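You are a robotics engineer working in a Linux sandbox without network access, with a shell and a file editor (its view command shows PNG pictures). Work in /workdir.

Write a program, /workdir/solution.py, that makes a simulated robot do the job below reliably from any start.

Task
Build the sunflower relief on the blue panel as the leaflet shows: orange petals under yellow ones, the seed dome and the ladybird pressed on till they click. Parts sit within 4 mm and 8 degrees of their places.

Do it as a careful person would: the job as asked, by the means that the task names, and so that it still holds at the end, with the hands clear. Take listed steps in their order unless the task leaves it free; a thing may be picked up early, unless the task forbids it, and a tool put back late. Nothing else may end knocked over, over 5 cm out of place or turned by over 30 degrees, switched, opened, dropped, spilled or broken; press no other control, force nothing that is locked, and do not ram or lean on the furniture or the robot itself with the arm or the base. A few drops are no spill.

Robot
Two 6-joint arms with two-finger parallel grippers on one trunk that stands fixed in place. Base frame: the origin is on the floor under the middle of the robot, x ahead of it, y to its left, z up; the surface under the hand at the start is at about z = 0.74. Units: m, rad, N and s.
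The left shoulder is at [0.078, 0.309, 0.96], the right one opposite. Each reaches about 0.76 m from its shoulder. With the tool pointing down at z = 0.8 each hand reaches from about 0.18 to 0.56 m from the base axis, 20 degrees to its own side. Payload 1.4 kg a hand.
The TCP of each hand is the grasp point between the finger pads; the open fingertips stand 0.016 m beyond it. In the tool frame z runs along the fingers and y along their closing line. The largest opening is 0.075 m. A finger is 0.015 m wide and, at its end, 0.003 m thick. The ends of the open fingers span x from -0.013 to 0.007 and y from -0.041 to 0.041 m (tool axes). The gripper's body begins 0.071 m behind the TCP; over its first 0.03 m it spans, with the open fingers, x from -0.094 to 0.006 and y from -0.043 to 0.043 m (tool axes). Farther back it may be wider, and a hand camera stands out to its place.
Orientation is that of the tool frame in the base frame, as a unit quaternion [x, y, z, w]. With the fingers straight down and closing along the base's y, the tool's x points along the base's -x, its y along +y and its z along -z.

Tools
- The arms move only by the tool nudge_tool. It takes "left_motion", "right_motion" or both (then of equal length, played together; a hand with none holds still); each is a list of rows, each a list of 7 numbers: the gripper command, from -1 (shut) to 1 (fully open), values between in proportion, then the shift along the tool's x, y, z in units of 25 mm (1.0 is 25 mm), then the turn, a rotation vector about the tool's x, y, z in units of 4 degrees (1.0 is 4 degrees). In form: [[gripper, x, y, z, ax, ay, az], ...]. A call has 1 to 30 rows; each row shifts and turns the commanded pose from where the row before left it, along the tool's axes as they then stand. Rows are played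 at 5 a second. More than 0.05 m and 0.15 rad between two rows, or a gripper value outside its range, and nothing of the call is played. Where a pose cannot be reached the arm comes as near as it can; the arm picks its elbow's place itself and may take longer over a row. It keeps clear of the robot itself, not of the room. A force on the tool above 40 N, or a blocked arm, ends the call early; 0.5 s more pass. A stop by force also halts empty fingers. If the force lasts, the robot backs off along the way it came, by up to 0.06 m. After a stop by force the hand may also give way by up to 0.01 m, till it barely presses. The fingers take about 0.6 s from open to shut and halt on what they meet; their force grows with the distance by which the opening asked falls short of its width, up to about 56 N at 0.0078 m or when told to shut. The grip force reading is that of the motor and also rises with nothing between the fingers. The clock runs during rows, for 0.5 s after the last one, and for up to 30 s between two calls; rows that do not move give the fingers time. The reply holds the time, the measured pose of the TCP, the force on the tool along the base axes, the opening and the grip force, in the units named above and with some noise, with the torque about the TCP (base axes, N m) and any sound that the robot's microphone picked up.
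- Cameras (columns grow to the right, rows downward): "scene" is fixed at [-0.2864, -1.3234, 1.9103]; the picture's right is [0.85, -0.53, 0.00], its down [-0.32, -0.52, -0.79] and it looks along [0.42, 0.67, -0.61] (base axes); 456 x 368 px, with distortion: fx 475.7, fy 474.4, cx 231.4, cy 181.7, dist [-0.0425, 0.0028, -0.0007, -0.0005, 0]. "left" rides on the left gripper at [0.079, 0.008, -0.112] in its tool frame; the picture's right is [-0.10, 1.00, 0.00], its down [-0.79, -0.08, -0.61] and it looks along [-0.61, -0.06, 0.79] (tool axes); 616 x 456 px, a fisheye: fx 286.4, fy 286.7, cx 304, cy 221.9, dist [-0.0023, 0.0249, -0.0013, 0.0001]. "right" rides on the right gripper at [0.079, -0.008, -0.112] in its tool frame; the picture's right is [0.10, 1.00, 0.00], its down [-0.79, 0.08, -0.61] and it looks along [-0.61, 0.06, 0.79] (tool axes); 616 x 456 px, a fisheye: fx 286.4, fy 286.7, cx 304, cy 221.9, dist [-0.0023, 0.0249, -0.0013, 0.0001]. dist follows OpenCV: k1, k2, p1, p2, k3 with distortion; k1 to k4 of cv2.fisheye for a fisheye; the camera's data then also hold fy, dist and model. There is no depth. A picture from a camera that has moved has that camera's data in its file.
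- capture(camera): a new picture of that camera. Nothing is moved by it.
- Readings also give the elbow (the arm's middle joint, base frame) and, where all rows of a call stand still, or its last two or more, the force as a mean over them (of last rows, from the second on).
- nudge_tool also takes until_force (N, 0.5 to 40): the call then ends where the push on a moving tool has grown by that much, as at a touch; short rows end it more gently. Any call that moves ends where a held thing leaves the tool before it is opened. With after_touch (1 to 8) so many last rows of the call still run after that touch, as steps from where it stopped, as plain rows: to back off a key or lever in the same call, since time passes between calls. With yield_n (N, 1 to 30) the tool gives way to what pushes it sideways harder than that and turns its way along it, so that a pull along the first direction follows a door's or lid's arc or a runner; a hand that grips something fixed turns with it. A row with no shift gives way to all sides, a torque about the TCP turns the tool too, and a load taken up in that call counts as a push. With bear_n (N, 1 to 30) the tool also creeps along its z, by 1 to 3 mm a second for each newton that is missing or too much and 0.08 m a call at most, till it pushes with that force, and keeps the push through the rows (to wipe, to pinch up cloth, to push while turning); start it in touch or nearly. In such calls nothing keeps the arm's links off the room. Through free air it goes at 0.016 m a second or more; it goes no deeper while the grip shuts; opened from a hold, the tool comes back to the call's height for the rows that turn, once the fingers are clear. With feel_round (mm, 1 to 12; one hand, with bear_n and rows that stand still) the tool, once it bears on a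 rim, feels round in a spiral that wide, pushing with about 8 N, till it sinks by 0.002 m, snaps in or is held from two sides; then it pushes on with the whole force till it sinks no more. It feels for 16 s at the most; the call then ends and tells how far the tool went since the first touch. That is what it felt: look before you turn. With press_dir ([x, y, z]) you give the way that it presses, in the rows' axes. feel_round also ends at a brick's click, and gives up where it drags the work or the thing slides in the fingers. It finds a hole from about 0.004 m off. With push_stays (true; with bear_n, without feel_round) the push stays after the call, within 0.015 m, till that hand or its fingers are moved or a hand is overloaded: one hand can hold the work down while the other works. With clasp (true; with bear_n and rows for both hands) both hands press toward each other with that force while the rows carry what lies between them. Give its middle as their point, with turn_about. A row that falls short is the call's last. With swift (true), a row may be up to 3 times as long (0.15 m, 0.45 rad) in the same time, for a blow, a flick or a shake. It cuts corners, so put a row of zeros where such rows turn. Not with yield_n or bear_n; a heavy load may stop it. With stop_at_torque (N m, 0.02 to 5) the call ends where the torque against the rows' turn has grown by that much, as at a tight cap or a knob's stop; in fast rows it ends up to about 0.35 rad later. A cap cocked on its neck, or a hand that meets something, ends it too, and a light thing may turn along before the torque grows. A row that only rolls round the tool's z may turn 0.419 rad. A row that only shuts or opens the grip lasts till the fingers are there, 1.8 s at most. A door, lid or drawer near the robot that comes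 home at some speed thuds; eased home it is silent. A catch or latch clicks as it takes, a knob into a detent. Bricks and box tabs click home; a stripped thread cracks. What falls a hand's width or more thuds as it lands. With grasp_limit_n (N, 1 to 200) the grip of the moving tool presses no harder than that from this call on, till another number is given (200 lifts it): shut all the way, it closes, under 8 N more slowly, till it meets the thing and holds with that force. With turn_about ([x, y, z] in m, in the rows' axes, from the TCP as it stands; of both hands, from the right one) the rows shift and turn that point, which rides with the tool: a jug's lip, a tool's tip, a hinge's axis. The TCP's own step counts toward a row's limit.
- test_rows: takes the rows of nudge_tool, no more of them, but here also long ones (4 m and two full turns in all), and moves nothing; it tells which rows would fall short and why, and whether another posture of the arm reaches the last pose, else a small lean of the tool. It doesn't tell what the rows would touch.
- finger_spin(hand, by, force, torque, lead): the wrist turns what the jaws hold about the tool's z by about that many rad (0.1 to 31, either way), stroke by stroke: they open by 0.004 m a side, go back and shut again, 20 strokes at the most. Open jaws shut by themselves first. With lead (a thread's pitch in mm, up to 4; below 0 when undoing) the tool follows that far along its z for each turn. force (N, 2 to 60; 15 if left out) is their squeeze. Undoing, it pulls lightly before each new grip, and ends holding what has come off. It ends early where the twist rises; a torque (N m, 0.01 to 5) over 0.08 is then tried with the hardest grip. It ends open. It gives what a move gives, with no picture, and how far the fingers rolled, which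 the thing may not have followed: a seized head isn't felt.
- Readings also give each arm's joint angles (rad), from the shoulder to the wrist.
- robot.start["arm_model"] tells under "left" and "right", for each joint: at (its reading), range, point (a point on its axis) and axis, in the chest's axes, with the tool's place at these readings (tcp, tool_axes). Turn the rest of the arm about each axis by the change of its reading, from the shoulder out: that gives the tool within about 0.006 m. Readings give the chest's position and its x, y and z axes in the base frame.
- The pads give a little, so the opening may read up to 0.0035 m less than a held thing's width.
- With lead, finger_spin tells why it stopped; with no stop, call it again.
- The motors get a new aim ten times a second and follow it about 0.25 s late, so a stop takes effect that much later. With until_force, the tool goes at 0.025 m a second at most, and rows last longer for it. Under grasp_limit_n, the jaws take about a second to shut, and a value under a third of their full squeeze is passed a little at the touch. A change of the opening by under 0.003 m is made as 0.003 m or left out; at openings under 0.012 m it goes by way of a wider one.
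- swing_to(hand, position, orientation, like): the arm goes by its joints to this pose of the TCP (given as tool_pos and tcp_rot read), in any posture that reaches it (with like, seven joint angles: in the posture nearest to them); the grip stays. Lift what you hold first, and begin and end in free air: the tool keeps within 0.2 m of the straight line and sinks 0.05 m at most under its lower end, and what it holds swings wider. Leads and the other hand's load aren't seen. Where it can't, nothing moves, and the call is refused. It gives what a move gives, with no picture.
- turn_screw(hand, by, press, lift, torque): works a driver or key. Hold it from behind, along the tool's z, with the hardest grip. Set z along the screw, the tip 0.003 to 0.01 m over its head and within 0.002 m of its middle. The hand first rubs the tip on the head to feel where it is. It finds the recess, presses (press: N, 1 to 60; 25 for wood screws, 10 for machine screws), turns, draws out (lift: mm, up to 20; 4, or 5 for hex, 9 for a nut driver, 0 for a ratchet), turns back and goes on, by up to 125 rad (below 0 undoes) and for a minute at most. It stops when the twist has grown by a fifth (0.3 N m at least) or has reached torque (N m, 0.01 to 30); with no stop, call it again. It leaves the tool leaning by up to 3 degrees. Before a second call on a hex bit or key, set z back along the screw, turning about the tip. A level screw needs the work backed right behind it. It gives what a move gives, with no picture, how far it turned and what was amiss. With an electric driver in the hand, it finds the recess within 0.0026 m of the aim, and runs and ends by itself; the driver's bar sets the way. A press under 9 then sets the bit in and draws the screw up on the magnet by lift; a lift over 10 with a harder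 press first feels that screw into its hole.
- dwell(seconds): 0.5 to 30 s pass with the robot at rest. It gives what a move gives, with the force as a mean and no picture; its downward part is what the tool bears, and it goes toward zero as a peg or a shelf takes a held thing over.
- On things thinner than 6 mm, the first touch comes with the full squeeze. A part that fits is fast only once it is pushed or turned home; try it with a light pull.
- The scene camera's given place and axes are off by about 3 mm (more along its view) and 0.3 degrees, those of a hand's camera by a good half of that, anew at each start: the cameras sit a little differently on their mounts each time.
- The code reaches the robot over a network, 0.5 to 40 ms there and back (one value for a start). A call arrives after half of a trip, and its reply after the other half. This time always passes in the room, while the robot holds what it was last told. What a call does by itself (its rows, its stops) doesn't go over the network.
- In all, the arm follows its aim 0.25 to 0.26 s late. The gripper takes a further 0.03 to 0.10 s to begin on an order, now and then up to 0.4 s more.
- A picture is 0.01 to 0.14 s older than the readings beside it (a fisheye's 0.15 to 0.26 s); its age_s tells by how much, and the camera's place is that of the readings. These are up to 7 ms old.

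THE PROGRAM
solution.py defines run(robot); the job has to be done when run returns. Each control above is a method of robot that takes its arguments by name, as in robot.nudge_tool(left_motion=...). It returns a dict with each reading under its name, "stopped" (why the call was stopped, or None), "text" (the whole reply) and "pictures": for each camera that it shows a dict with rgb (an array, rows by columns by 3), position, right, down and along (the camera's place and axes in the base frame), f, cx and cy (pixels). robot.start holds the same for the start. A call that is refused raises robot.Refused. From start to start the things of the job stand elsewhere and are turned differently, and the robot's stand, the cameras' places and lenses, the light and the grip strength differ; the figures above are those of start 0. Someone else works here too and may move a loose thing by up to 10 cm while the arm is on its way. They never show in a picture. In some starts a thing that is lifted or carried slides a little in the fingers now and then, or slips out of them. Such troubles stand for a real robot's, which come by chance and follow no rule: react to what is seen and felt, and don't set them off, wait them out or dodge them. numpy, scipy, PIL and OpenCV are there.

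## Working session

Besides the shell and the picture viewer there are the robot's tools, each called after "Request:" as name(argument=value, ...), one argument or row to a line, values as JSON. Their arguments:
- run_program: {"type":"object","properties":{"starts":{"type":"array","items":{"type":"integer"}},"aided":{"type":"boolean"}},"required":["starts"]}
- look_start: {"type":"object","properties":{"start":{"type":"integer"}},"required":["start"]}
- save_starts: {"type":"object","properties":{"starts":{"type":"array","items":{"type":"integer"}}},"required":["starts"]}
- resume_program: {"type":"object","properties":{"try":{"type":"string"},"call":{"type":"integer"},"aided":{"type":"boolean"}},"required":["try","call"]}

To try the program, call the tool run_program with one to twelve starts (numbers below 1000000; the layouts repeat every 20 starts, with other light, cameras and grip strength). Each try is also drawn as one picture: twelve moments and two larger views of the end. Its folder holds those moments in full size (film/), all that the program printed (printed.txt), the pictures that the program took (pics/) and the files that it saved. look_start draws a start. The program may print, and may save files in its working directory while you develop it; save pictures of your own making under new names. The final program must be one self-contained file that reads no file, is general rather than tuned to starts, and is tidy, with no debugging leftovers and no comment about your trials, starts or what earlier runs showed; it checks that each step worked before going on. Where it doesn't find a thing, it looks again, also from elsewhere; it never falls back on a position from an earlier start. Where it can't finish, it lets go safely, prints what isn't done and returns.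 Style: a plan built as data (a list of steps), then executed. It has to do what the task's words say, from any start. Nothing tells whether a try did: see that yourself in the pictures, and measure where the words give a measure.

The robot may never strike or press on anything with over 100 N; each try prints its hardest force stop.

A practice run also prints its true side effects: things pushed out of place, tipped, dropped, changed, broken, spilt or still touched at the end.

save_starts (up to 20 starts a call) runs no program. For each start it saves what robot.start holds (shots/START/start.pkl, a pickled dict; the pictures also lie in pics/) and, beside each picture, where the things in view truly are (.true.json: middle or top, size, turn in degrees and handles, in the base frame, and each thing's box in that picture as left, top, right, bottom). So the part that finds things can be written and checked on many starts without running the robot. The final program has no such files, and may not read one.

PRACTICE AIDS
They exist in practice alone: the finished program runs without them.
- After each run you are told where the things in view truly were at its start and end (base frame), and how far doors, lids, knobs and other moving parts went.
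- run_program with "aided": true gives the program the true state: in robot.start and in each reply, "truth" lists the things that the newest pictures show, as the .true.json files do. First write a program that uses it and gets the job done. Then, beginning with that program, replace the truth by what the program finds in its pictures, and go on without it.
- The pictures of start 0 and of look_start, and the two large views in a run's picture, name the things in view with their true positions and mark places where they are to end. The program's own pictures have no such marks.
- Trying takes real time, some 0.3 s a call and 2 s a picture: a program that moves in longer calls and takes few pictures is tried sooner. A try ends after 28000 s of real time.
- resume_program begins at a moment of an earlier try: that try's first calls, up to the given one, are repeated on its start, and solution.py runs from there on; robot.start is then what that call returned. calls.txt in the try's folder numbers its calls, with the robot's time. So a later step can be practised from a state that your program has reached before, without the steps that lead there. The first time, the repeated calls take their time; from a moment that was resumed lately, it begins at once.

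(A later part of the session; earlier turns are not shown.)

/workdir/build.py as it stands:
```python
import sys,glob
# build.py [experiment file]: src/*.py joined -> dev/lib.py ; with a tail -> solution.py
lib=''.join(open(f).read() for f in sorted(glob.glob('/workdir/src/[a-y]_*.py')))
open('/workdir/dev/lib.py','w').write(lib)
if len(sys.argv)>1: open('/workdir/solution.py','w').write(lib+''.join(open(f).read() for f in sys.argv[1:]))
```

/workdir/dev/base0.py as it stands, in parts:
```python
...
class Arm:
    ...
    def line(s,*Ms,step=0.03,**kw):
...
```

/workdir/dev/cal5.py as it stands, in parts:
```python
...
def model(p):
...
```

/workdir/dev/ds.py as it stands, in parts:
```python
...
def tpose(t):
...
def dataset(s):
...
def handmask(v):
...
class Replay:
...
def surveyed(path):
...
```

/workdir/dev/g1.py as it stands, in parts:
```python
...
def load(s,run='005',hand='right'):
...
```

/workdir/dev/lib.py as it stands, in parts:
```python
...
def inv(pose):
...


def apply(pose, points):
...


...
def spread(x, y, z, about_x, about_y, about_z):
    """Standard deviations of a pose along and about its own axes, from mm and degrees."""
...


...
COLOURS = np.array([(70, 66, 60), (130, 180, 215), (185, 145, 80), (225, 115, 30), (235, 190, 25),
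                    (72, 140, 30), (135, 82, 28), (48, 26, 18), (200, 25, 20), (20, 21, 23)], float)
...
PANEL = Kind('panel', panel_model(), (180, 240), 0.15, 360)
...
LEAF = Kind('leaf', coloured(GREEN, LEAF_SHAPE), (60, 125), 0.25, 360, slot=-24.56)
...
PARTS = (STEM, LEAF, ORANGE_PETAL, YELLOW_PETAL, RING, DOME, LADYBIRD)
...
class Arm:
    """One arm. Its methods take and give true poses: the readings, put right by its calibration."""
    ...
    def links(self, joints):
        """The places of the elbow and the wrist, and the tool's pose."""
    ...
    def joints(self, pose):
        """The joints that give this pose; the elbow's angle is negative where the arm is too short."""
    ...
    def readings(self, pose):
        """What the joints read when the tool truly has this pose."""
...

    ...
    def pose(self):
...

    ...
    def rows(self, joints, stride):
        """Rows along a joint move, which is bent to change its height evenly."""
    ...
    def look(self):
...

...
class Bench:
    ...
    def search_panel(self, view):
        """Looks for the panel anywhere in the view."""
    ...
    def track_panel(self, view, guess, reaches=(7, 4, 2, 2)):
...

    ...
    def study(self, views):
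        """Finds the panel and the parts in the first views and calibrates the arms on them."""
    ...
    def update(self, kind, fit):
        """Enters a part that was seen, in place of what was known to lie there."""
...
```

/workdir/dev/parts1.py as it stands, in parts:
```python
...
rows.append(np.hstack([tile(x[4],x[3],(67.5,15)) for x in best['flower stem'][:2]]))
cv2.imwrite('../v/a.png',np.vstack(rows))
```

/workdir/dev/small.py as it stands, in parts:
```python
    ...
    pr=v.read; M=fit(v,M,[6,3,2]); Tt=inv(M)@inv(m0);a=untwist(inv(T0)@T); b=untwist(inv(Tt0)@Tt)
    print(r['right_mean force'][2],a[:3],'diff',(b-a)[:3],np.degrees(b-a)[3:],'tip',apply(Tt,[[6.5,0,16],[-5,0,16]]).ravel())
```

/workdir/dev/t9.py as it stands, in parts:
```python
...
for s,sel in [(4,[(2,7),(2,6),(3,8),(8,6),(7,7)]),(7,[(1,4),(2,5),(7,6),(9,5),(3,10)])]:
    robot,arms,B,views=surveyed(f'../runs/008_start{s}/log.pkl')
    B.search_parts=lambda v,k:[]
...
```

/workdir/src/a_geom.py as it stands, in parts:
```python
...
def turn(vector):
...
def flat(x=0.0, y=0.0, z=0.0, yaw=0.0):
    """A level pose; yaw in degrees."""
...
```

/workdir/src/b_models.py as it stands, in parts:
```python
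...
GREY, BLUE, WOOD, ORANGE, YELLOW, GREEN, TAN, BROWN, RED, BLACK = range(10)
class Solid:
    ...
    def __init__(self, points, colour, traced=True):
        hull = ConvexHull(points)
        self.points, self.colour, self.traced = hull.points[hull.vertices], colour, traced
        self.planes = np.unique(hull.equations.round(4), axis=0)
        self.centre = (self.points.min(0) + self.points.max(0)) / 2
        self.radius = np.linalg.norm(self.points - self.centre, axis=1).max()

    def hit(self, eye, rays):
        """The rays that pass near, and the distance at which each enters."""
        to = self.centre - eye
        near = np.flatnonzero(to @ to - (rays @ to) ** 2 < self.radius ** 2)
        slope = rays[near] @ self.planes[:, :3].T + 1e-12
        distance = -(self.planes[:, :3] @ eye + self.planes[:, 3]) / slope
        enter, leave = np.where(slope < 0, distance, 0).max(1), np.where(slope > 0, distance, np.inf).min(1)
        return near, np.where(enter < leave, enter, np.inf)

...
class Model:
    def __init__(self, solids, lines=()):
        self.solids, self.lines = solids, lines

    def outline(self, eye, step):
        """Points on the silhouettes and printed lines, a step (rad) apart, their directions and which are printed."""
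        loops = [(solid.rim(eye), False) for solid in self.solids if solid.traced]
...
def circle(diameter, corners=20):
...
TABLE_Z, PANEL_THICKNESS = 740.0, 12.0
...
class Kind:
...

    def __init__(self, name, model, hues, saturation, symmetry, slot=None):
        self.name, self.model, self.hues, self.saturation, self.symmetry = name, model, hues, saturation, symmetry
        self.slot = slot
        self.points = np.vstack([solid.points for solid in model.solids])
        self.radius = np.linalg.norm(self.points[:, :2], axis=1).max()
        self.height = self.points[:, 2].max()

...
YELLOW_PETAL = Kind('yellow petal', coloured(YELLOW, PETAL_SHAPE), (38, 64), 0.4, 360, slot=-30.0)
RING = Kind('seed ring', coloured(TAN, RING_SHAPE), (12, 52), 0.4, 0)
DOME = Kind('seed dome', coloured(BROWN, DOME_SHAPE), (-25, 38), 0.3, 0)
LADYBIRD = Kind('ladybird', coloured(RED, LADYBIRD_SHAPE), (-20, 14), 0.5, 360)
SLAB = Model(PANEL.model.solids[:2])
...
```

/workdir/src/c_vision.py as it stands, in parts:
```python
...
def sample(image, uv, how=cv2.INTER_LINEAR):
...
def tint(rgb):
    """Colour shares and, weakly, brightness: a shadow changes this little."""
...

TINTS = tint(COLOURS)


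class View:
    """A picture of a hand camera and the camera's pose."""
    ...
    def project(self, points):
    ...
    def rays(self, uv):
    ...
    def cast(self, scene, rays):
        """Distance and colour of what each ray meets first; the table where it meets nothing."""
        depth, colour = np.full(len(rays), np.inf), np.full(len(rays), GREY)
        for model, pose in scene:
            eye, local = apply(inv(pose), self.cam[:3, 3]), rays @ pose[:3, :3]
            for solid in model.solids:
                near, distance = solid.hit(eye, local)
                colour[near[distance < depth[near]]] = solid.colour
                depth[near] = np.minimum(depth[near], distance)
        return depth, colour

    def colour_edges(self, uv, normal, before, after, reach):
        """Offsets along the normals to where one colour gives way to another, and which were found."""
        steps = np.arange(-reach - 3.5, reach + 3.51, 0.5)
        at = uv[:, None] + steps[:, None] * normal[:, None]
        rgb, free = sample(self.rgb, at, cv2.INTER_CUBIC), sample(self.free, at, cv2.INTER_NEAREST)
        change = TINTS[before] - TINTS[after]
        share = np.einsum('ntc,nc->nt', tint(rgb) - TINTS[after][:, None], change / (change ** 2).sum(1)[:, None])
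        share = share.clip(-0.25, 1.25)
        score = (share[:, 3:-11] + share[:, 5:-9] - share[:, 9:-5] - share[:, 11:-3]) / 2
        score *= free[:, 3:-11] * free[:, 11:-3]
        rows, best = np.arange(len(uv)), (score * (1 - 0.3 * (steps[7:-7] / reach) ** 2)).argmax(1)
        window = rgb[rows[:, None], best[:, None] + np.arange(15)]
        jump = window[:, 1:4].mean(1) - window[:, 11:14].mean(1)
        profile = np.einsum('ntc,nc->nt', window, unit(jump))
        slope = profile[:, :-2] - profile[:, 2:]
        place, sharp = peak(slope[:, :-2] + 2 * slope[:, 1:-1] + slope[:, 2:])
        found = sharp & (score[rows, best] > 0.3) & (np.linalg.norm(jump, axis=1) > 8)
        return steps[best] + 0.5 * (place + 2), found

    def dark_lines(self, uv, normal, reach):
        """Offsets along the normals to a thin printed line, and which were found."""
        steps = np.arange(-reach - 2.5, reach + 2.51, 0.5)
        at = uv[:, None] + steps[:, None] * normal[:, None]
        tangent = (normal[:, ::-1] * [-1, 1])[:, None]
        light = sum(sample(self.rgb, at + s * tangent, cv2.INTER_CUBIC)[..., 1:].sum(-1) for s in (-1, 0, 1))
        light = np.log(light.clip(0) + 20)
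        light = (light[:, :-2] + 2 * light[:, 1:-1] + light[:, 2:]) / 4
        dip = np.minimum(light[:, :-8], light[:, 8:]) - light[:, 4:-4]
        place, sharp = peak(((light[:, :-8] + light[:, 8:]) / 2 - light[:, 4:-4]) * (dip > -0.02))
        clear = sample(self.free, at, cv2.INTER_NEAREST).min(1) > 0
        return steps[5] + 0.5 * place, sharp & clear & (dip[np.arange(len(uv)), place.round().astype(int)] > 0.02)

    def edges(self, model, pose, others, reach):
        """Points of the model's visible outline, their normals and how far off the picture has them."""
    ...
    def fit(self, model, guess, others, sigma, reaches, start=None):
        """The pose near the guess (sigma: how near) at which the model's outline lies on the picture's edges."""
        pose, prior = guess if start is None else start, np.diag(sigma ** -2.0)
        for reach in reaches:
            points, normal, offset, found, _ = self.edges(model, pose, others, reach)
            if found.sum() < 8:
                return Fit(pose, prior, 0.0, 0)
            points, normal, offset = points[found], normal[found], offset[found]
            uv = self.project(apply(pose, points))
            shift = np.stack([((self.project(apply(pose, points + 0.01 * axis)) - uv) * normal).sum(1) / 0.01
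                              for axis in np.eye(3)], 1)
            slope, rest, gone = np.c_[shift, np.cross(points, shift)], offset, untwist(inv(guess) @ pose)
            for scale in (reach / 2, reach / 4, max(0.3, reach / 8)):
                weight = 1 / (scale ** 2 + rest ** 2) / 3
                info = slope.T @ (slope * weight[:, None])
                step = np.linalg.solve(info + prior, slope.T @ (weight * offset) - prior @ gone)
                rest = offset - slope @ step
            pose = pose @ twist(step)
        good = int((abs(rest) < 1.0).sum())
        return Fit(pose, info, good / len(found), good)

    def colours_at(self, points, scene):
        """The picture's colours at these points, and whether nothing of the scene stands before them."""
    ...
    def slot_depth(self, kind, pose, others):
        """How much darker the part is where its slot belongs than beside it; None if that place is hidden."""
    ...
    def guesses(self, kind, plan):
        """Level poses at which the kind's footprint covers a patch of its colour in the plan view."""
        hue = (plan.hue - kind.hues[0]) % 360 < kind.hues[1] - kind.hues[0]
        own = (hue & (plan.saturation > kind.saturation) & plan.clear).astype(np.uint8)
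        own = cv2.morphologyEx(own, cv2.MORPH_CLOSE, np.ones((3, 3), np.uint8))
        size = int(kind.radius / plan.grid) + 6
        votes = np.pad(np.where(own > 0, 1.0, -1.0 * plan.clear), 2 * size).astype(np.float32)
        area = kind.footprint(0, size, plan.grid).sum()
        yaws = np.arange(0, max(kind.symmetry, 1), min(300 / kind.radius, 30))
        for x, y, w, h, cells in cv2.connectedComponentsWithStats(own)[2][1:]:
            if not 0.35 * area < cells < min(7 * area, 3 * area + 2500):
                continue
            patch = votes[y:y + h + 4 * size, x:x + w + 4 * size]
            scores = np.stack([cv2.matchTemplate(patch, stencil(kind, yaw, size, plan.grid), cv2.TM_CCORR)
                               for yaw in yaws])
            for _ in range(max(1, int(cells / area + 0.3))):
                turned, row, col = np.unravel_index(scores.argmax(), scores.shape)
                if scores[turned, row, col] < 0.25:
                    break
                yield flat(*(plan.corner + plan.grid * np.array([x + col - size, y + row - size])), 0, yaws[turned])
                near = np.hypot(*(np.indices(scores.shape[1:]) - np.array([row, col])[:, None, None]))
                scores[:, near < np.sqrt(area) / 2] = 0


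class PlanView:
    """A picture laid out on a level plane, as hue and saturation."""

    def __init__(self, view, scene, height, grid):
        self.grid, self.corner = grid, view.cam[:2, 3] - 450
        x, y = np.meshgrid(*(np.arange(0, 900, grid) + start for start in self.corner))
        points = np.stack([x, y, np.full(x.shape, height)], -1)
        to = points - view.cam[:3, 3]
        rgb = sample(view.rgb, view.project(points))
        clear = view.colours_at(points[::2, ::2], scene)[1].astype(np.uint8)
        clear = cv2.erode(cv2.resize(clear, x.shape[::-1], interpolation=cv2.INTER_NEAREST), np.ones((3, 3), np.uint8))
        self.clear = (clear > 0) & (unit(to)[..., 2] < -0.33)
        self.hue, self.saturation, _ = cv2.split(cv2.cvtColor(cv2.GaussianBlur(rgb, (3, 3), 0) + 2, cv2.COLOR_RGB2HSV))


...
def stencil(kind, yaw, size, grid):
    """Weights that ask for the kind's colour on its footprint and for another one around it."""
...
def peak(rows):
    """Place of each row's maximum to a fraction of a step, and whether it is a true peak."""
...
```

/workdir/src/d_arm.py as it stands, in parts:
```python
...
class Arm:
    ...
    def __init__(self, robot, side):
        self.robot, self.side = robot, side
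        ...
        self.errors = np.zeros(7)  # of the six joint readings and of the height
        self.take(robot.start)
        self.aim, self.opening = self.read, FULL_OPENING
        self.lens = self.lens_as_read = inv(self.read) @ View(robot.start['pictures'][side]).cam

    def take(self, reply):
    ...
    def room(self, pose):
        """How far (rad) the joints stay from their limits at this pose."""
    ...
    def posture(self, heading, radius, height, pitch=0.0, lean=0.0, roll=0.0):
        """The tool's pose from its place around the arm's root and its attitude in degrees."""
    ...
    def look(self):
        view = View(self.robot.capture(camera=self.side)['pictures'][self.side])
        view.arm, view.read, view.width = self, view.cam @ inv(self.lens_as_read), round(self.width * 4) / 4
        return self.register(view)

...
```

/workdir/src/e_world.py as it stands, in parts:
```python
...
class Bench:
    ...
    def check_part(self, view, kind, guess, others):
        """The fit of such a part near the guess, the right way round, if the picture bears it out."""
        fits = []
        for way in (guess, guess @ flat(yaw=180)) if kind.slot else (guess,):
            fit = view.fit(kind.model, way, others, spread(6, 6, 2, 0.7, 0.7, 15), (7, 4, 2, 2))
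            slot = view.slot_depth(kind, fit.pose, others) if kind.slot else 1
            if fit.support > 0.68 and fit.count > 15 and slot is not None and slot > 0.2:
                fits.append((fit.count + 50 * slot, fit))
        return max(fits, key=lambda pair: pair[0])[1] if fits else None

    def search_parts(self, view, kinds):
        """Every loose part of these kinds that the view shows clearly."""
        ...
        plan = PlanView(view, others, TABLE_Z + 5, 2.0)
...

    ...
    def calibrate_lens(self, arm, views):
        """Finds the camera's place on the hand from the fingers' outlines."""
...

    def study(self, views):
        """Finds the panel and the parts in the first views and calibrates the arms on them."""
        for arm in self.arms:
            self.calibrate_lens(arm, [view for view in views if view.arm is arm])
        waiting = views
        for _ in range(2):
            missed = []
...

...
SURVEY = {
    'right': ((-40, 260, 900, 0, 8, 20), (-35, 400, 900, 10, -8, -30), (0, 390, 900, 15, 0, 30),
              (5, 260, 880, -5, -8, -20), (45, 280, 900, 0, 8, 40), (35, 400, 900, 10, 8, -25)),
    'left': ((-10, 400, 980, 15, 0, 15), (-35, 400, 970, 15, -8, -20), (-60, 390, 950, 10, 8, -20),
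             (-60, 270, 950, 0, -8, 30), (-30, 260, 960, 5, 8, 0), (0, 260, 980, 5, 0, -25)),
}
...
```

View /workdir/v/a.png

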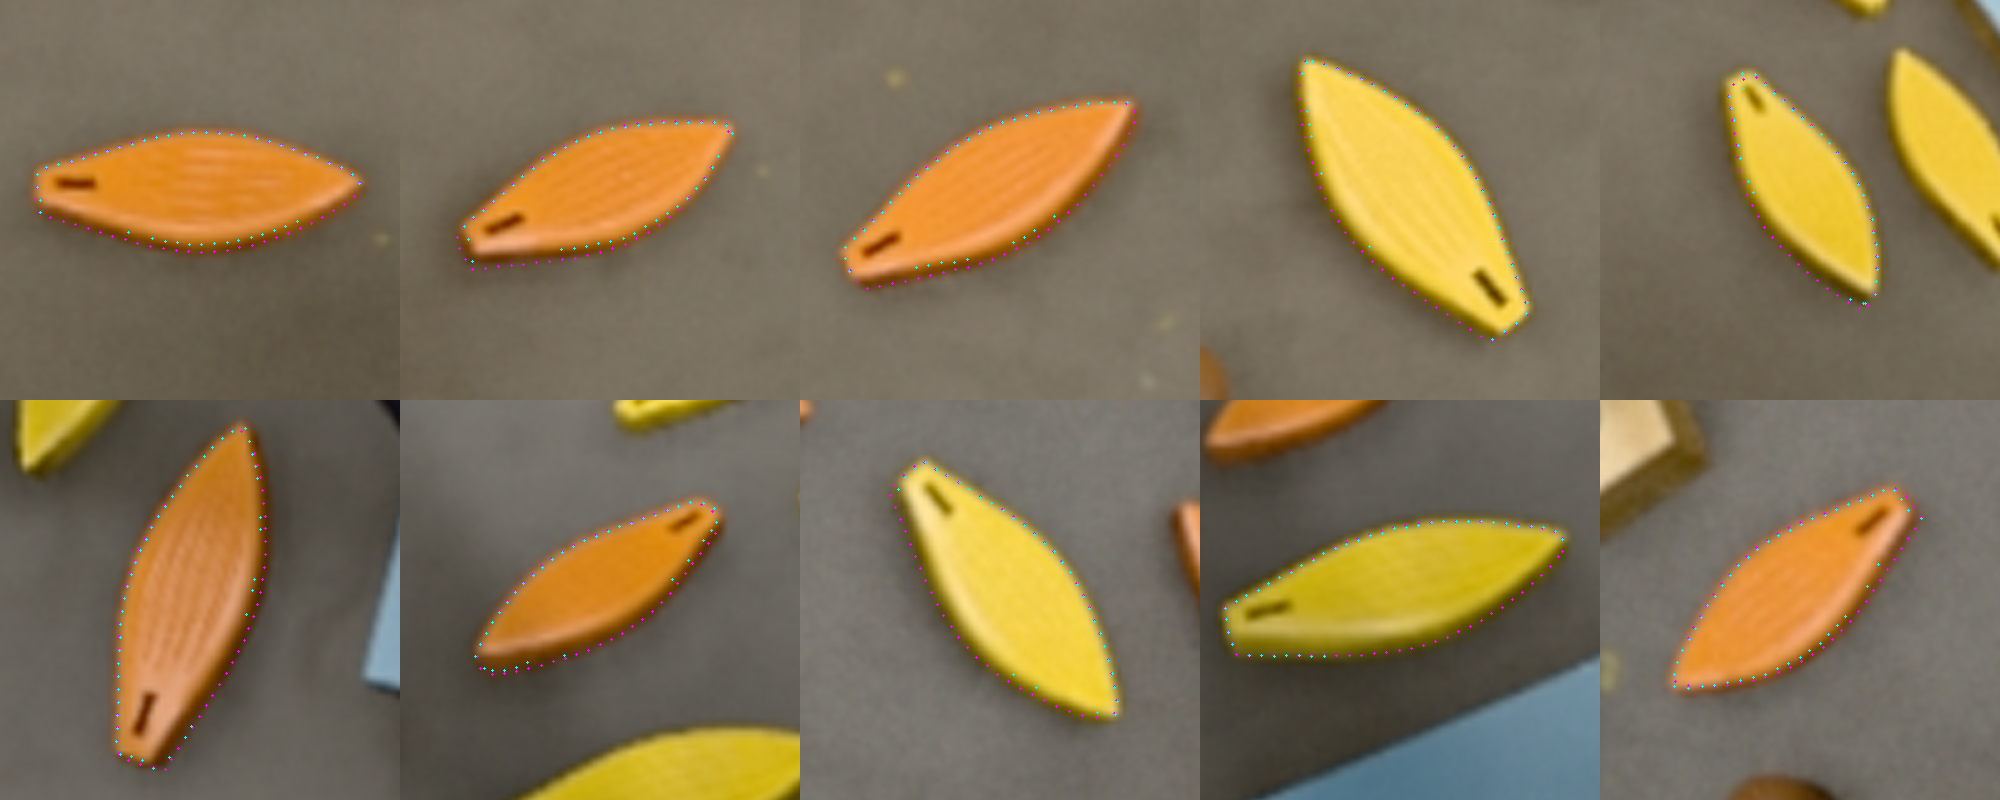

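```bash
cd /workdir/src; python - <<'E'
s=open('c_vision.py').read()
a=s.index("        jump = window[:, 1:4]"); b=s.index("    def dark_lines")
s=s[:a]+'''        first, second = window[:, 1:4].mean(1), window[:, 11:14].mean(1)
        shading = [rgb * SHADING[colour][:, None] for rgb, colour in ((first, before), (second, after))]
        scatter = OPT['n']**2 * np.eye(3) + sum(s[:, :, None] * s[:, None, :] for s in shading)
        profile = (window @ np.linalg.solve(scatter, (first - second)[..., None]))[..., 0]
        slope = profile[:, :-2] - profile[:, 2:]
        for _ in range(OPT['sm']): slope = slope[:, :-2] + 2 * slope[:, 1:-1] + slope[:, 2:]
        place, sharp = peak(slope)
        found = sharp & (score[rows, best] > 0.3) & (np.linalg.norm(first - second, axis=1) > 8)
        return steps[best] + 0.5 * (place + 1 + OPT['sm']), found

'''+s[b:]
s=s.replace("TINTS = tint(COLOURS)\n","TINTS = tint(COLOURS)\nSHADING = np.array([0.1, 0.1] + [0.5] * 8)  # by what share each colour's brightness may vary near an edge\nOPT=dict(n=8,sm=1)\n")
open('c_vision.py','w').write(s)
E
cd ..; python build.py; cd dev; cat > t10.py <<'E'
from ds import *
import lib
K={k.name.split()[0]:k for k in PARTS}; cases=[]; pan=[]
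for s in [4,7,12,3]:
    robot,arms,B,views=surveyed(f'../runs/008_start{s}/log.pkl')
    B.search_parts=lambda v,k:[]
    B.study(views); tr=robot.start['truth']; D=B.panel.pose@inv(tpose(tr[0]))
    for t in tr[1:15]:
        k=K.get(t['name'].split()[0],LEAF); M=D@tpose(t)
        for i,v in enumerate(views):
            o=[v.hand,B.panel.body]; rgb,cl=v.colours_at(apply(M,k.points)[None],o); d=M[:3,3]-v.cam[:3,3]
            if cl.mean()>.9 and np.linalg.norm(d)<480: cases.append((v,k.model,M,o,spread(6,6,2,.7,.7,15)))
near=[]
for s in [16,8,5,6]:
    st,P,V=dataset(s)
    for v in V: handmask(v)
    pan+=[(v,PANEL.model,P,[],spread(1,1,1,.3,.3,.3)) for v in V[::5]]
    for t in st['truth'][1:15]:
        k=K.get(t['name'].split()[0],LEAF); M=tpose(t)
        if 'petal' not in t['name'] and 'leaf' not in t['name']: continue
        near+=[(v,k.model,M,[(PANEL.model,P)],spread(6,6,2,.7,.7,15)) for v in V if np.linalg.norm(M[:3,3]-v.cam[:3,3])<240 and sample(v.free,v.project(apply(M,k.points))[None],0).min()>0]
print(len(cases),len(near),len(pan))
for n,sm,s0,s1 in [(8,1,0,0),(8,1,.1,.5),(8,2,.1,.5),(20,1,.1,.5),(20,2,.1,.5),(40,2,.1,.5),(15,2,0,.5),(8,3,.1,.5)]:
    OPT.update(n=n,sm=sm); SHADING[:2]=s0; SHADING[2:]=s1; out=[]
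    for C in (cases[::2],near,pan):
        r=[]
        for v,m,M,o,sg in C:
            f=v.fit(m,M,o,sg,(7,4,2,2)); X,nr,off,ok,_=v.edges(m,f.pose,o,2)
            if ok.sum()>5: r.append((f.support,np.median(abs(off[ok])),f.pose[2,3]-M[2,3]))
        r=np.array(r); out+=[np.r_[np.percentile(r[:,0],[10,50]),np.median(r[:,1]),np.median(r[:,2]),r[:,2].std()]]
    print(n,sm,s0,s1,*out)
E
python t10.py
```

```text
224 29 36
8 1 0 0 [ 0.58  0.76  0.15 -0.94  1.08] [ 0.82  0.93  0.15 -0.04  1.16] [ 0.83  0.9   0.15 -0.14  0.12]
8 1 0.1 0.5 [0.56 0.73 0.36 0.45 1.13] [0.6  0.78 0.37 3.37 2.63] [ 0.92  0.96  0.15 -0.08  0.09]
8 2 0.1 0.5 [0.55 0.69 0.37 0.72 1.1 ] [0.58 0.8  0.29 4.17 2.29] [ 0.93  0.96  0.14 -0.08  0.08]
20 1 0.1 0.5 [ 0.64  0.8   0.34 -0.09  1.26] [0.69 0.83 0.34 0.95 2.57] [ 0.92  0.96  0.15 -0.1   0.1 ]
20 2 0.1 0.5 [0.61 0.76 0.29 0.38 1.28] [0.63 0.81 0.27 2.01 2.14] [ 0.92  0.96  0.14 -0.1   0.09]
40 2 0.1 0.5 [ 0.76  0.95  0.18 -0.83  1.22] [0.75 0.94 0.22 0.31 1.22] [ 0.91  0.96  0.13 -0.13  0.09]
15 2 0 0.5 [0.56 0.73 0.35 0.66 1.22] [0.64 0.79 0.29 3.07 2.33] [ 0.92  0.96  0.14 -0.1   0.1 ]
8 3 0.1 0.5 [0.53 0.65 0.31 0.77 1.05] [0.64 0.8  0.29 4.27 1.84] [ 0.92  0.95  0.14 -0.07  0.08]
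```

```bash
cd /workdir/dev; sed -i 's/for n,sm,s0,s1 in .*:$/for n,sm,s0,s1 in [(30,2,.1,.5),(50,2,.1,.5),(70,2,.1,.5),(40,3,.1,.5),(50,1,.1,.5),(50,2,0,.5),(50,2,.25,.5),(50,2,.5,.5),(50,3,.5,.5)]:/' t10.py; python t10.py; python - <<'E'
from ds import *
st,P,V=dataset(8); v=V[9]
for name,m,M in [('panel',SLAB,P)]+[(t['name'],YELLOW_PETAL.model,tpose(t)) for t in st['truth'] if 'yellow' in t['name'] and abs(t['centre'][0]-.35)<.02][:1]:
    handmask(v); M=v.fit(m,M,[],spread(2,2,2,1,1,3),(4,2,2)).pose; X,n,off,ok,c=v.edges(m,M,[],2); k=ok&(X[:,2]>(-1 if name=='panel' else 5))&((c==GREY).any(1))
    n=n*np.where(c[:,0]==GREY,-1,1)[:,None]; t=np.arange(-5,5.1,.5); p=sample(v.rgb,v.project(apply(M,X))[k][:,None]+t[:,None]*n[k][:,None],cv2.INTER_CUBIC).mean(0)
    y=cv2.cvtColor(p[None].astype(np.float32),cv2.COLOR_RGB2YCrCb)[0]; y=(y-y[-1])/(y[0]-y[-1]); print(name,k.sum()); print(y.T)
E
```

```text
224 29 36
30 2 0.1 0.5 [ 0.7   0.9   0.26 -0.19  1.34] [0.76 0.88 0.24 0.64 1.99] [ 0.91  0.96  0.14 -0.11  0.09]
50 2 0.1 0.5 [ 0.72  0.93  0.15 -0.94  1.14] [0.75 0.95 0.17 0.23 1.04] [ 0.91  0.96  0.13 -0.14  0.09]
70 2 0.1 0.5 [ 0.58  0.84  0.14 -0.86  0.97] [ 0.73  0.92  0.14 -0.    1.14] [ 0.9   0.94  0.13 -0.14  0.1 ]
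40 3 0.1 0.5 [ 0.55  0.89  0.16 -0.28  1.16] [0.28 0.84 0.19 0.25 1.04] [ 0.91  0.96  0.13 -0.12  0.09]
50 1 0.1 0.5 [ 0.76  0.96  0.19 -1.23  1.18] [ 0.8   0.96  0.19 -0.03  1.04] [ 0.9   0.96  0.13 -0.13  0.1 ]
50 2 0 0.5 [ 0.72  0.93  0.15 -0.94  1.14] [0.75 0.95 0.17 0.23 1.02] [ 0.91  0.96  0.13 -0.14  0.09]
50 2 0.25 0.5 [ 0.72  0.93  0.15 -1.02  1.15] [ 0.76  0.95  0.14 -0.09  1.04] [ 0.91  0.96  0.13 -0.13  0.1 ]
50 2 0.5 0.5 [ 0.72  0.95  0.15 -1.    1.16] [ 0.76  0.96  0.14 -0.06  0.97] [ 0.9   0.94  0.14 -0.09  0.1 ]
50 3 0.5 0.5 [ 0.52  0.83  0.13 -0.47  1.04] [0.22 0.88 0.13 0.   0.88] [ 0.9   0.94  0.14 -0.09  0.1 ]
panel 99
[[ 1.    1.    1.    1.    1.    1.01  1.04  1.07  1.05  0.85  0.47  0.1  -0.08 -0.08 -0.04 -0.01 -0.   -0.   -0.   -0.    0.  ]
 [ 1.    1.    1.    1.    1.    1.    0.97  0.92  0.82  0.69  0.52  0.36  0.21  0.1   0.04  0.01  0.   -0.   -0.   -0.   -0.  ]
 [ 1.    1.    1.    1.01  1.01  1.    0.97  0.92  0.83  0.7   0.53  0.36  0.22  0.11  0.04  0.01  0.   -0.   -0.   -0.    0.  ]]
yellow petal 37
[[ 1.    1.04  1.06  1.07  1.07  1.08  1.11  1.12  0.99  0.66  0.29  0.06 -0.03 -0.04 -0.03 -0.02 -0.01 -0.   -0.   -0.    0.  ]
 [ 1.    1.01  1.03  1.04  1.04  1.02  0.98  0.9   0.77  0.62  0.45  0.29  0.16  0.08  0.03  0.01  0.    0.    0.   -0.    0.  ]
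 [ 1.    1.02  1.04  1.05  1.06  1.05  1.01  0.93  0.8   0.63  0.45  0.29  0.16  0.08  0.03  0.01  0.   -0.   -0.   -0.   -0.  ]]
```

```bash
cd /workdir/src; python - <<'E'
s=open('c_vision.py').read()
a=s.index("        shading = [rgb"); b=s.index("        profile = (window")
s=s[:a]+"        scatter = 50 ** 2 * np.eye(3) + sum(0.16 * side[:, :, None] * side[:, None] for side in (first, second))\n"+s[b:]
s=s.replace("        for _ in range(OPT['sm']): slope = slope[:, :-2] + 2 * slope[:, 1:-1] + slope[:, 2:]\n        place, sharp = peak(slope)\n","        place, sharp = peak(slope[:, :-2] + 2 * slope[:, 1:-1] + slope[:, 2:])\n").replace("(place + 1 + OPT['sm'])","(place + 2)")
s=s[:s.index("SHADING =")]+s[s.index("OPT=dict")+19:]
open('c_vision.py','w').write(s)
E
grep -n -A4 "^TINTS" c_vision.py; cd ..; python build.py; cd dev; cat > t11.py <<'E'
from ds import *
D={}
for s in [4,7,12,3]:
    robot,arms,B,views=surveyed(f'../runs/008_start{s}/log.pkl')
    B.search_parts=lambda v,k:[]
    B.study(views); R=arms[0]; rows=[]; P=None
    v=R.look(); f=B.track_panel(v,B.panel.pose) or B.search_panel(v); P=f.pose
    for i,l in enumerate(robot.log):
        if l[0]!='aim': continue
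        v=R.look(); f=B.track_panel(v,P)
        if not f: print('lost',s,i); continue
        rows.append((l[1],R.joints(v.read),R.readings(P@inv(f.pose)@v.tool),R.joints(l[2]),robot.log[i-1][2]['right_mean force']+[0,0,0]))
    D[s]=np.array(rows)
pickle.dump(D,open('small.pkl','wb'))
W,H=280,200; im=np.full((4*H,6*W,3),255,np.uint8)
for c,(s,A) in zip([(255,0,0),(0,150,0),(0,0,255),(0,0,0)],D.items()):
    cmd,rd,tr=A[:,0]*1e3,A[:,1]*1e3,A[:,2]*1e3
    for j in range(6):
        for r,(x,y,sx,sy) in enumerate([((cmd[1:,j]-rd[:-1,j]),(rd[1:,j]-rd[:-1,j]),4,3),((rd[1:,j]-rd[:-1,j]),(cmd-rd)[1:,j],4,6),((rd[1:,j]-rd[:-1,j]),(tr-rd-(tr-rd).mean(0))[1:,j],4,15),((cmd-rd)[1:,j],(tr-rd-(tr-rd).mean(0))[1:,j],8,15)]):
            o=np.array([W*j+W//2,H*r+H//2]); cv2.rectangle(im,o-[W//2,H//2],o+[W//2,H//2],(0,0,0)); cv2.line(im,o-[W//2,0],o+[W//2,0],(200,200,200)); cv2.line(im,o-[0,H//2],o+[0,H//2],(200,200,200))
            for k in range(-15,16,5):
                if abs(k*sy)<H/2: cv2.putText(im,str(k),o+[-W//2+2,-k*sy+3],0,.3,(0,0,0))
            for a,b in zip(x,y): cv2.circle(im,(int(o[0]+np.clip(a*sx,-W/2,W/2)),int(o[1]-np.clip(b*sy,-H/2,H/2))),2,c,-1)
cv2.imwrite('../v/a.png',im)
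E
python t11.py
```

```text
13:TINTS = tint(COLOURS)
14-
15-
16-class View:
17-    """A picture of a hand camera and the camera's pose."""
```

View /workdir/v/a.png

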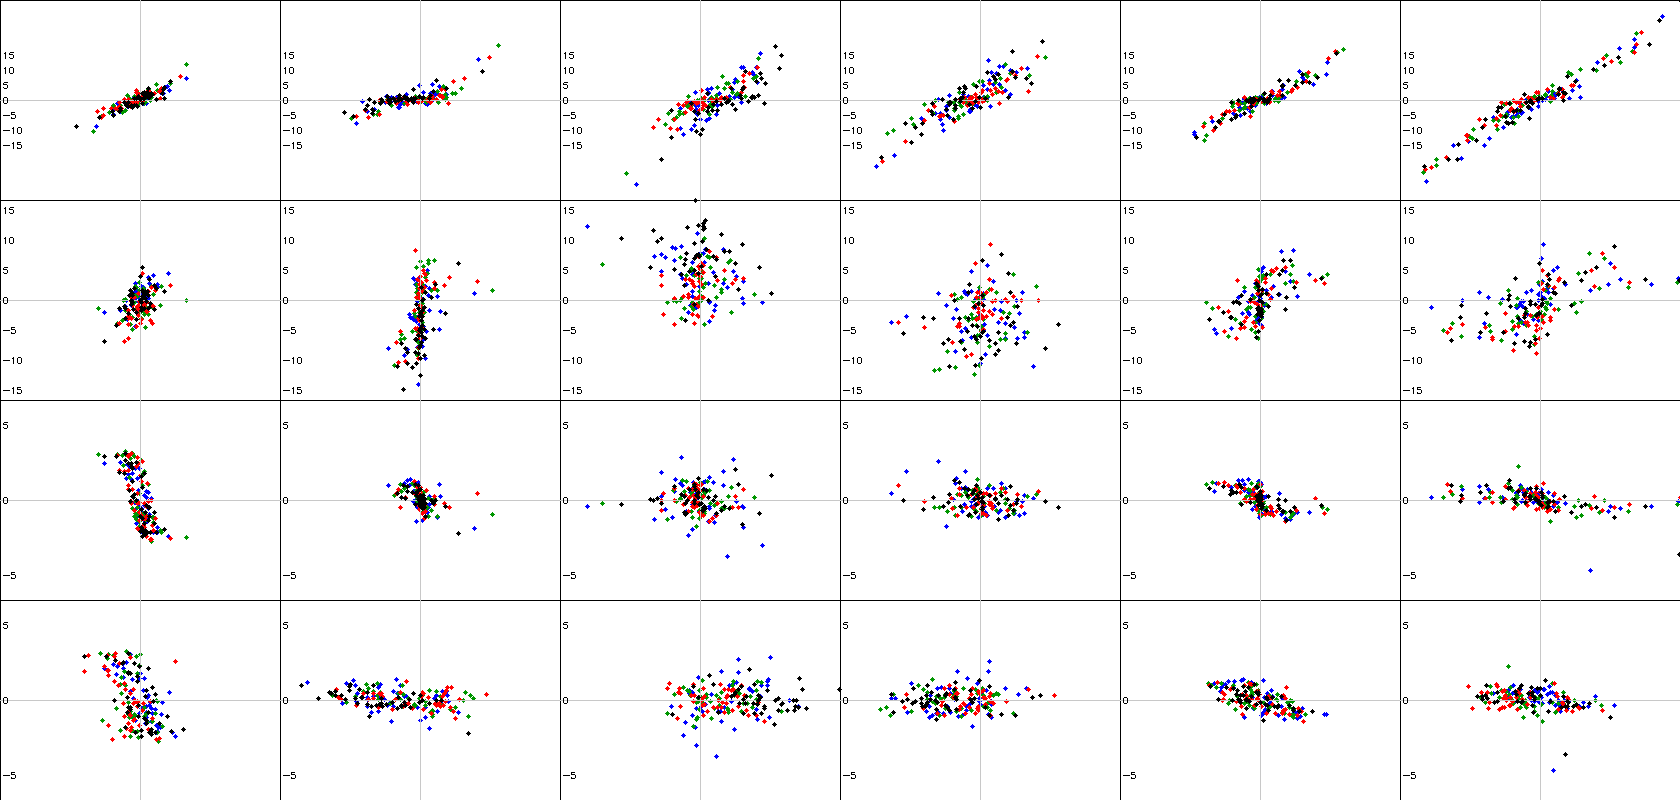

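```bash
cd /workdir/dev; cat > t12.py <<'E'
from ds import *
D=pickle.load(open('small.pkl','rb')); robot=Replay('../runs/008_start4/log.pkl'); R=Arm(robot,'right')
def tip(q): return apply(R.links(q)[2],[0,0,12])
for s,A in D.items():
    cmd,rd,tr=A[:,0],A[:,1],A[:,2]; Z=turn([0,0,cmd[:,0].mean()])
    P=lambda Q: np.array([tip(q) for q in Q])@Z
    c,r,t=P(cmd),P(rd),P(tr)
    print(s,'cmd-read mean',(c-r).mean(0),'sd',(c-r).std(0),'true-read sd',(t-r).std(0),'cmd-true sd',(c-t).std(0),'cmd sd',c.std(0))
    g=(cmd[1:]-rd[:-1]); X=np.c_[g,np.tanh(g/.006)*.006,np.ones(len(g))*.001,np.diff(cmd,axis=0)]
    for y in (np.diff(r,axis=0),np.diff(t,axis=0)):
        b=np.linalg.lstsq(X,y,rcond=None)[0]; print('    resid',(y-X@b).std(0)*np.sqrt(len(X)/(len(X)-X.shape[1])))
    y=np.diff(rd,axis=0); e=(y-X@np.linalg.lstsq(X,y,rcond=None)[0])*1e3
    if s==4: print(np.corrcoef(e.T),e.std(0))
E
python t12.py; sed -n 1,12p ../runs/008_start4/calls.txt | cut -c1-200
```

```text
4 cmd-read mean [-0.06  0.31  0.29] sd [0.87 1.09 1.97] true-read sd [0.15 0.71 0.15] cmd-true sd [0.89 1.73 2.04] cmd sd [2.78 2.18 2.91]
    resid [0.46 0.37 0.75]
    resid [0.53 0.43 0.75]
[[ 1.   -0.29  0.15 -0.05 -0.56  0.18]
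 [-0.29  1.   -0.52  0.39  0.35 -0.06]
 [ 0.15 -0.52  1.   -0.87 -0.14  0.3 ]
 [-0.05  0.39 -0.87  1.    0.22 -0.42]
 [-0.56  0.35 -0.14  0.22  1.   -0.05]
 [ 0.18 -0.06  0.3  -0.42 -0.05  1.  ]] [0.68 1.32 2.35 2.34 1.16 1.7 ]
7 cmd-read mean [ 0.14 -0.36 -0.28] sd [1.2  0.95 1.7 ] true-read sd [0.16 0.77 0.22] cmd-true sd [1.28 1.5  1.87] cmd sd [3.16 1.99 2.59]
    resid [0.55 0.47 0.69]
    resid [0.63 0.44 0.74]
12 cmd-read mean [-0.26 -0.6  -0.16] sd [1.53 0.88 1.56] true-read sd [0.14 0.62 0.13] cmd-true sd [1.62 1.33 1.58] cmd sd [3.22 1.84 2.22]
    resid [0.59 0.3  0.48]
    resid [0.6  0.33 0.51]
3 cmd-read mean [-0.89 -0.14  0.29] sd [1.19 1.09 1.95] true-read sd [0.15 0.78 0.23] cmd-true sd [1.27 1.75 2.11] cmd sd [3.08 2.07 2.74]
    resid [0.69 0.45 0.84]
    resid [0.71 0.49 0.83]
1 3.2 s nudge_tool
2 3.2 s capture
3 6.2 s nudge_tool
4 6.2 s capture
5 9.3 s nudge_tool
6 9.3 s capture
7 12.1 s nudge_tool
8 12.1 s capture
9 15.1 s nudge_tool
10 15.1 s capture
11 18.4 s nudge_tool
12 18.4 s capture
```

```bash
cd /workdir/src; python - <<'E'
s=open('c_vision.py').read()
s=s.replace("""        for model, pose in scene:
            eye, local = apply(inv(pose), self.cam[:3, 3]), rays @ pose[:3, :3]
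            for solid in model.solids:
                near, distance = solid.hit(eye, local)
""","""        for model, pose in scene:
            eye, local = apply(inv(pose), self.cam[:3, 3]), rays @ pose[:3, :3]
            to = model.centres - eye
            passing = (to ** 2).sum(1) - (local @ to.T) ** 2 < model.radii ** 2
            for i in np.flatnonzero(passing.any(0)):
                solid, near = model.solids[i], np.flatnonzero(passing[:, i])
                distance = solid.hit(eye, local[near])
""")
s=s.replace("""            if found.sum() < 8:
""","""            if found.sum() < max(8, 0.3 * len(found)):
""")
s=s.replace("""        own = (hue & (plan.saturation > kind.saturation) & plan.clear).astype(np.uint8)
""","""        bright = (plan.value > kind.values[0]) & (plan.value < kind.values[1])
        own = (hue & bright & (plan.saturation > kind.saturation) & plan.clear).astype(np.uint8)
""")
s=s.replace("""                if scores[turned, row, col] < 0.25:
                    break
""","""                shown = abs(patch[row:, col:][:2 * size + 1, :2 * size + 1] * stencil(kind, yaws[turned], size, plan.grid))
                if scores[turned, row, col] < max(0.3, 0.5 * shown.sum()):
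                    break
""")
s=s.replace("""        self.hue, self.saturation, _ = cv2.split(cv2.cvtColor(cv2.GaussianBlur(rgb, (3, 3), 0) + 2, cv2.COLOR_RGB2HSV))
""","""        hsv = cv2.cvtColor(cv2.GaussianBlur(rgb, (3, 3), 0) + 2, cv2.COLOR_RGB2HSV)
        self.hue, self.saturation = hsv[..., 0], hsv[..., 1]
        self.table = rgb[self.clear & (self.saturation < 0.3) & (hsv[..., 2] > 35) & (hsv[..., 2] < 130)]
        self.value = hsv[..., 2] / (np.median(self.table.max(1)) if len(self.table) else 70)
""").replace("as hue and saturation.","as hue, saturation and brightness against the table's.")
open('c_vision.py','w').write(s)
s=open('b_models.py').read()
s=s.replace('''        """The rays that pass near, and the distance at which each enters."""
        to = self.centre - eye
        near = np.flatnonzero(to @ to - (rays @ to) ** 2 < self.radius ** 2)
        slope = rays[near] @''','''        """The distance at which each ray enters."""
        slope = rays @''').replace("return near, np.where(enter","return np.where(enter")
s=s.replace("""        self.centre = (self.points.min(0) + self.points.max(0)) / 2
        self.radius = np.linalg.norm(self.points - self.centre, axis=1).max()
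""","").replace("""        self.solids, self.lines = solids, lines
""","""        self.solids, self.lines = solids, lines
        self.centres = np.array([(solid.points.min(0) + solid.points.max(0)) / 2 for solid in solids])
        self.radii = np.array([np.linalg.norm(np.ptp(solid.points, axis=0)) / 2 for solid in solids])
""")
s=s.replace("symmetry, slot=None):","symmetry, slot=None, values=(0.6, 99)):").replace("self.slot = slot","self.slot, self.values = slot, values").replace("(-25, 38), 0.3, 0)","(-25, 40), 0.27, 0, values=(0, 1.4))")
open('b_models.py','w').write(s)
s=open('d_arm.py').read()
s=s.replace("['pictures'][self.side])\n        view.arm","['pictures'][self.side])\n        view.rgb *= self.gain\n        view.arm").replace("        self.take(robot.start)\n","        self.gain = np.ones(3, np.float32)  # of the camera's colours\n        self.take(robot.start)\n")
open('d_arm.py','w').write(s)
s=open('e_world.py').read()
a=s.index("        fits = []\n        for way"); b=s.index("    def search_parts")
s=s[:a]+'''        fits = []
        for way in (guess, guess @ flat(yaw=180)) if kind.slot else (guess,):
            fit = view.fit(kind.model, way, others, spread(6, 6, 2, 0.7, 0.7, 15), (7, 4, 2, 2))
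            if fit.support > 0.65 and fit.count > 12:
                fit.slot = kind.slot and view.slot_depth(kind, fit.pose, others)
                fits.append(fit)
        return max(fits, key=lambda fit: fit.support + (0.1 if fit.slot is None else fit.slot), default=None)

'''+s[b:]
s=s.replace('''    def study(self, views):''','''    def balance(self, arm, views):
        """Takes the colour cast out of this arm's pictures, by the table's grey."""
        table = np.vstack([PlanView(view, [view.hand], TABLE_Z, 6.0).table for view in views])
        gain = COLOURS[GREY] / np.median(table, 0)
        arm.gain = np.clip(gain / gain.mean(), 0.85, 1.15).astype(np.float32)
        for view in views:
            view.rgb *= arm.gain

    def study(self, views):''').replace('''        for arm in self.arms:
            self.calibrate_lens(arm, [view for view in views if view.arm is arm])
        waiting''','''        for arm in self.arms:
            self.balance(arm, [view for view in views if view.arm is arm])
            self.calibrate_lens(arm, [view for view in views if view.arm is arm])
        waiting''')
s=s.replace("(-40, 260, 900, 0, 8, 20), (-35, 400, 900, 10, -8, -30), (0, 390, 900, 15, 0, 30),\n              (5, 260, 880, -5, -8, -20), (45, 280, 900, 0, 8, 40), (35, 400, 900, 10, 8, -25)","(-30, 280, 890, 0, 8, -10), (-25, 440, 890, 15, -8, -25), (5, 430, 900, 15, 0, 30),\n              (5, 290, 860, -5, -8, -10), (35, 340, 890, 5, 8, 40), (35, 460, 900, 20, 8, 30)")
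s=s.replace("(-10, 400, 980, 15, 0, 15), (-35, 400, 970, 15, -8, -20), (-60, 390, 950, 10, 8, -20),\n             (-60, 270, 950, 0, -8, 30), (-30, 260, 960, 5, 8, 0), (0, 260, 980, 5, 0, -25)","(-10, 480, 980, 22, 0, -10), (-30, 500, 970, 22, -8, -10), (-50, 450, 940, 12, 8, -40),\n             (-45, 330, 940, 0, -8, -30), (-25, 380, 960, 8, 8, 20), (-5, 290, 980, 5, 0, 10)")
open('e_world.py','w').write(s)
E
cd ..; python build.py; cd dev; sed -i 's/if s==4:/if s==0:/' t6.py; python - <<'E'
from ds import *
for s in [4,7,12,3]:
    robot,arms,B,views=surveyed(f'../runs/008_start{s}/log.pkl'); t=time.time(); B.study(views)
    print(s,round(time.time()-t,1),[a.gain for a in arms],[(t.kind.name[:2]+t.kind.name[-2:],*t.pose[:2,3].round().astype(int).tolist(),sum(x[1] is t for x in B.sightings)) for t in sorted(B.loose,key=lambda t:t.kind.name)])
print([[round(float(a.room(a.posture(*p))),2) for p in SURVEY[a.side]] for a in arms])
E
```

```text
4 8.0 [array([0.97, 0.93, 1.1 ], dtype=float32), array([0.93, 0.97, 1.1 ], dtype=float32)] [('lard', 620, -410, 3), ('leaf', 447, -583, 4), ('leaf', 397, -501, 5), ('oral', 744, -31, 5), ('oral', 618, -42, 7), ('oral', 365, -113, 8), ('oral', 375, 31, 8), ('oral', 480, 121, 7), ('oral', 590, 132, 6), ('oral', 582, 135, 1), ('seme', 513, -501, 5), ('seme', 363, 221, 1), ('seng', 613, -484, 4), ('seng', 412, 237, 1), ('stem', 493, -414, 10), ('yeal', 580, -110, 6), ('yeal', 625, 39, 7), ('yeal', 746, 155, 3), ('yeal', 480, -113, 11), ('yeal', 365, 144, 10), ('yeal', 482, -61, 11), ('yeal', 743, 159, 1), ('yeal', 572, -103, 1)]
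7 6.8 [array([1.01, 0.98, 1.01], dtype=float32), array([1.  , 0.99, 1.01], dtype=float32)] [('lard', 375, -434, 4), ('leaf', 559, -398, 3), ('leaf', 251, -379, 5), ('oral', 524, -297, 1), ('oral', 250, 32, 10), ('oral', 260, 171, 6), ('oral', 362, 329, 5), ('oral', 417, 100, 7), ('oral', 511, 276, 7), ('oral', 655, 137, 3), ('seme', 454, -285, 9), ('seng', 543, -281, 7), ('stem', 281, -294, 12), ('stem', 493, 498, 1), ('yeal', 309, 83, 11), ('yeal', 246, 275, 4), ('yeal', 405, 26, 7), ('yeal', 490, 179, 7), ('yeal', 616, 248, 3), ('yeal', 519, 98, 6), ('yeal', 614, 245, 1), ('yeal', 554, 625, 1)]
12 5.6 [array([0.99, 0.96, 1.05], dtype=float32), array([1.07, 0.97, 0.96], dtype=float32)] [('lard', 475, -565, 5), ('leaf', 374, -544, 4), ('leaf', 260, -489, 1), ('oral', 512, 2, 3), ('oral', 279, -55, 3), ('oral', 270, 95, 3), ('oral', 365, 165, 11), ('oral', 397, -5, 2), ('oral', 510, 63, 2), ('seme', 323, -428, 6), ('seng', 534, -413, 5), ('stem', 354, -363, 5), ('yeal', 533, -64, 7), ('yeal', 261, 26, 3), ('yeal', 380, 70, 5), ('yeal', 386, -73, 5), ('yeal', 282, 185, 2), ('yeal', 548, 160, 6), ('yeal', 518, 440, 1), ('yeal', 562, 509, 1), ('yeal', 544, 487, 1)]
3 6.6 [array([1.12, 0.94, 0.94], dtype=float32), array([1.02, 1.01, 0.97], dtype=float32)] [('lard', 465, -409, 7), ('leaf', 278, -362, 5), ('leaf', 511, -280, 8), ('oral', 339, 58, 14), ('oral', 324, 274, 5), ('oral', 420, 305, 4), ('oral', 518, 152, 9), ('oral', 614, 328, 4), ('oral', 291, 204, 2), ('seng', 396, -346, 6), ('stem', 334, -246, 9), ('stem', 350, -248, 1), ('yeal', 382, 134, 9), ('yeal', 403, 223, 5), ('yeal', 487, 61, 7), ('yeal', 581, 243, 7), ('yeal', 282, 136, 2), ('yeal', 284, 351, 1)]
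[[0.58, 0.68, 0.68, 0.59, 0.63, 0.75], [0.35, 0.3, 0.32, 0.27, 0.28, 0.25]]
```

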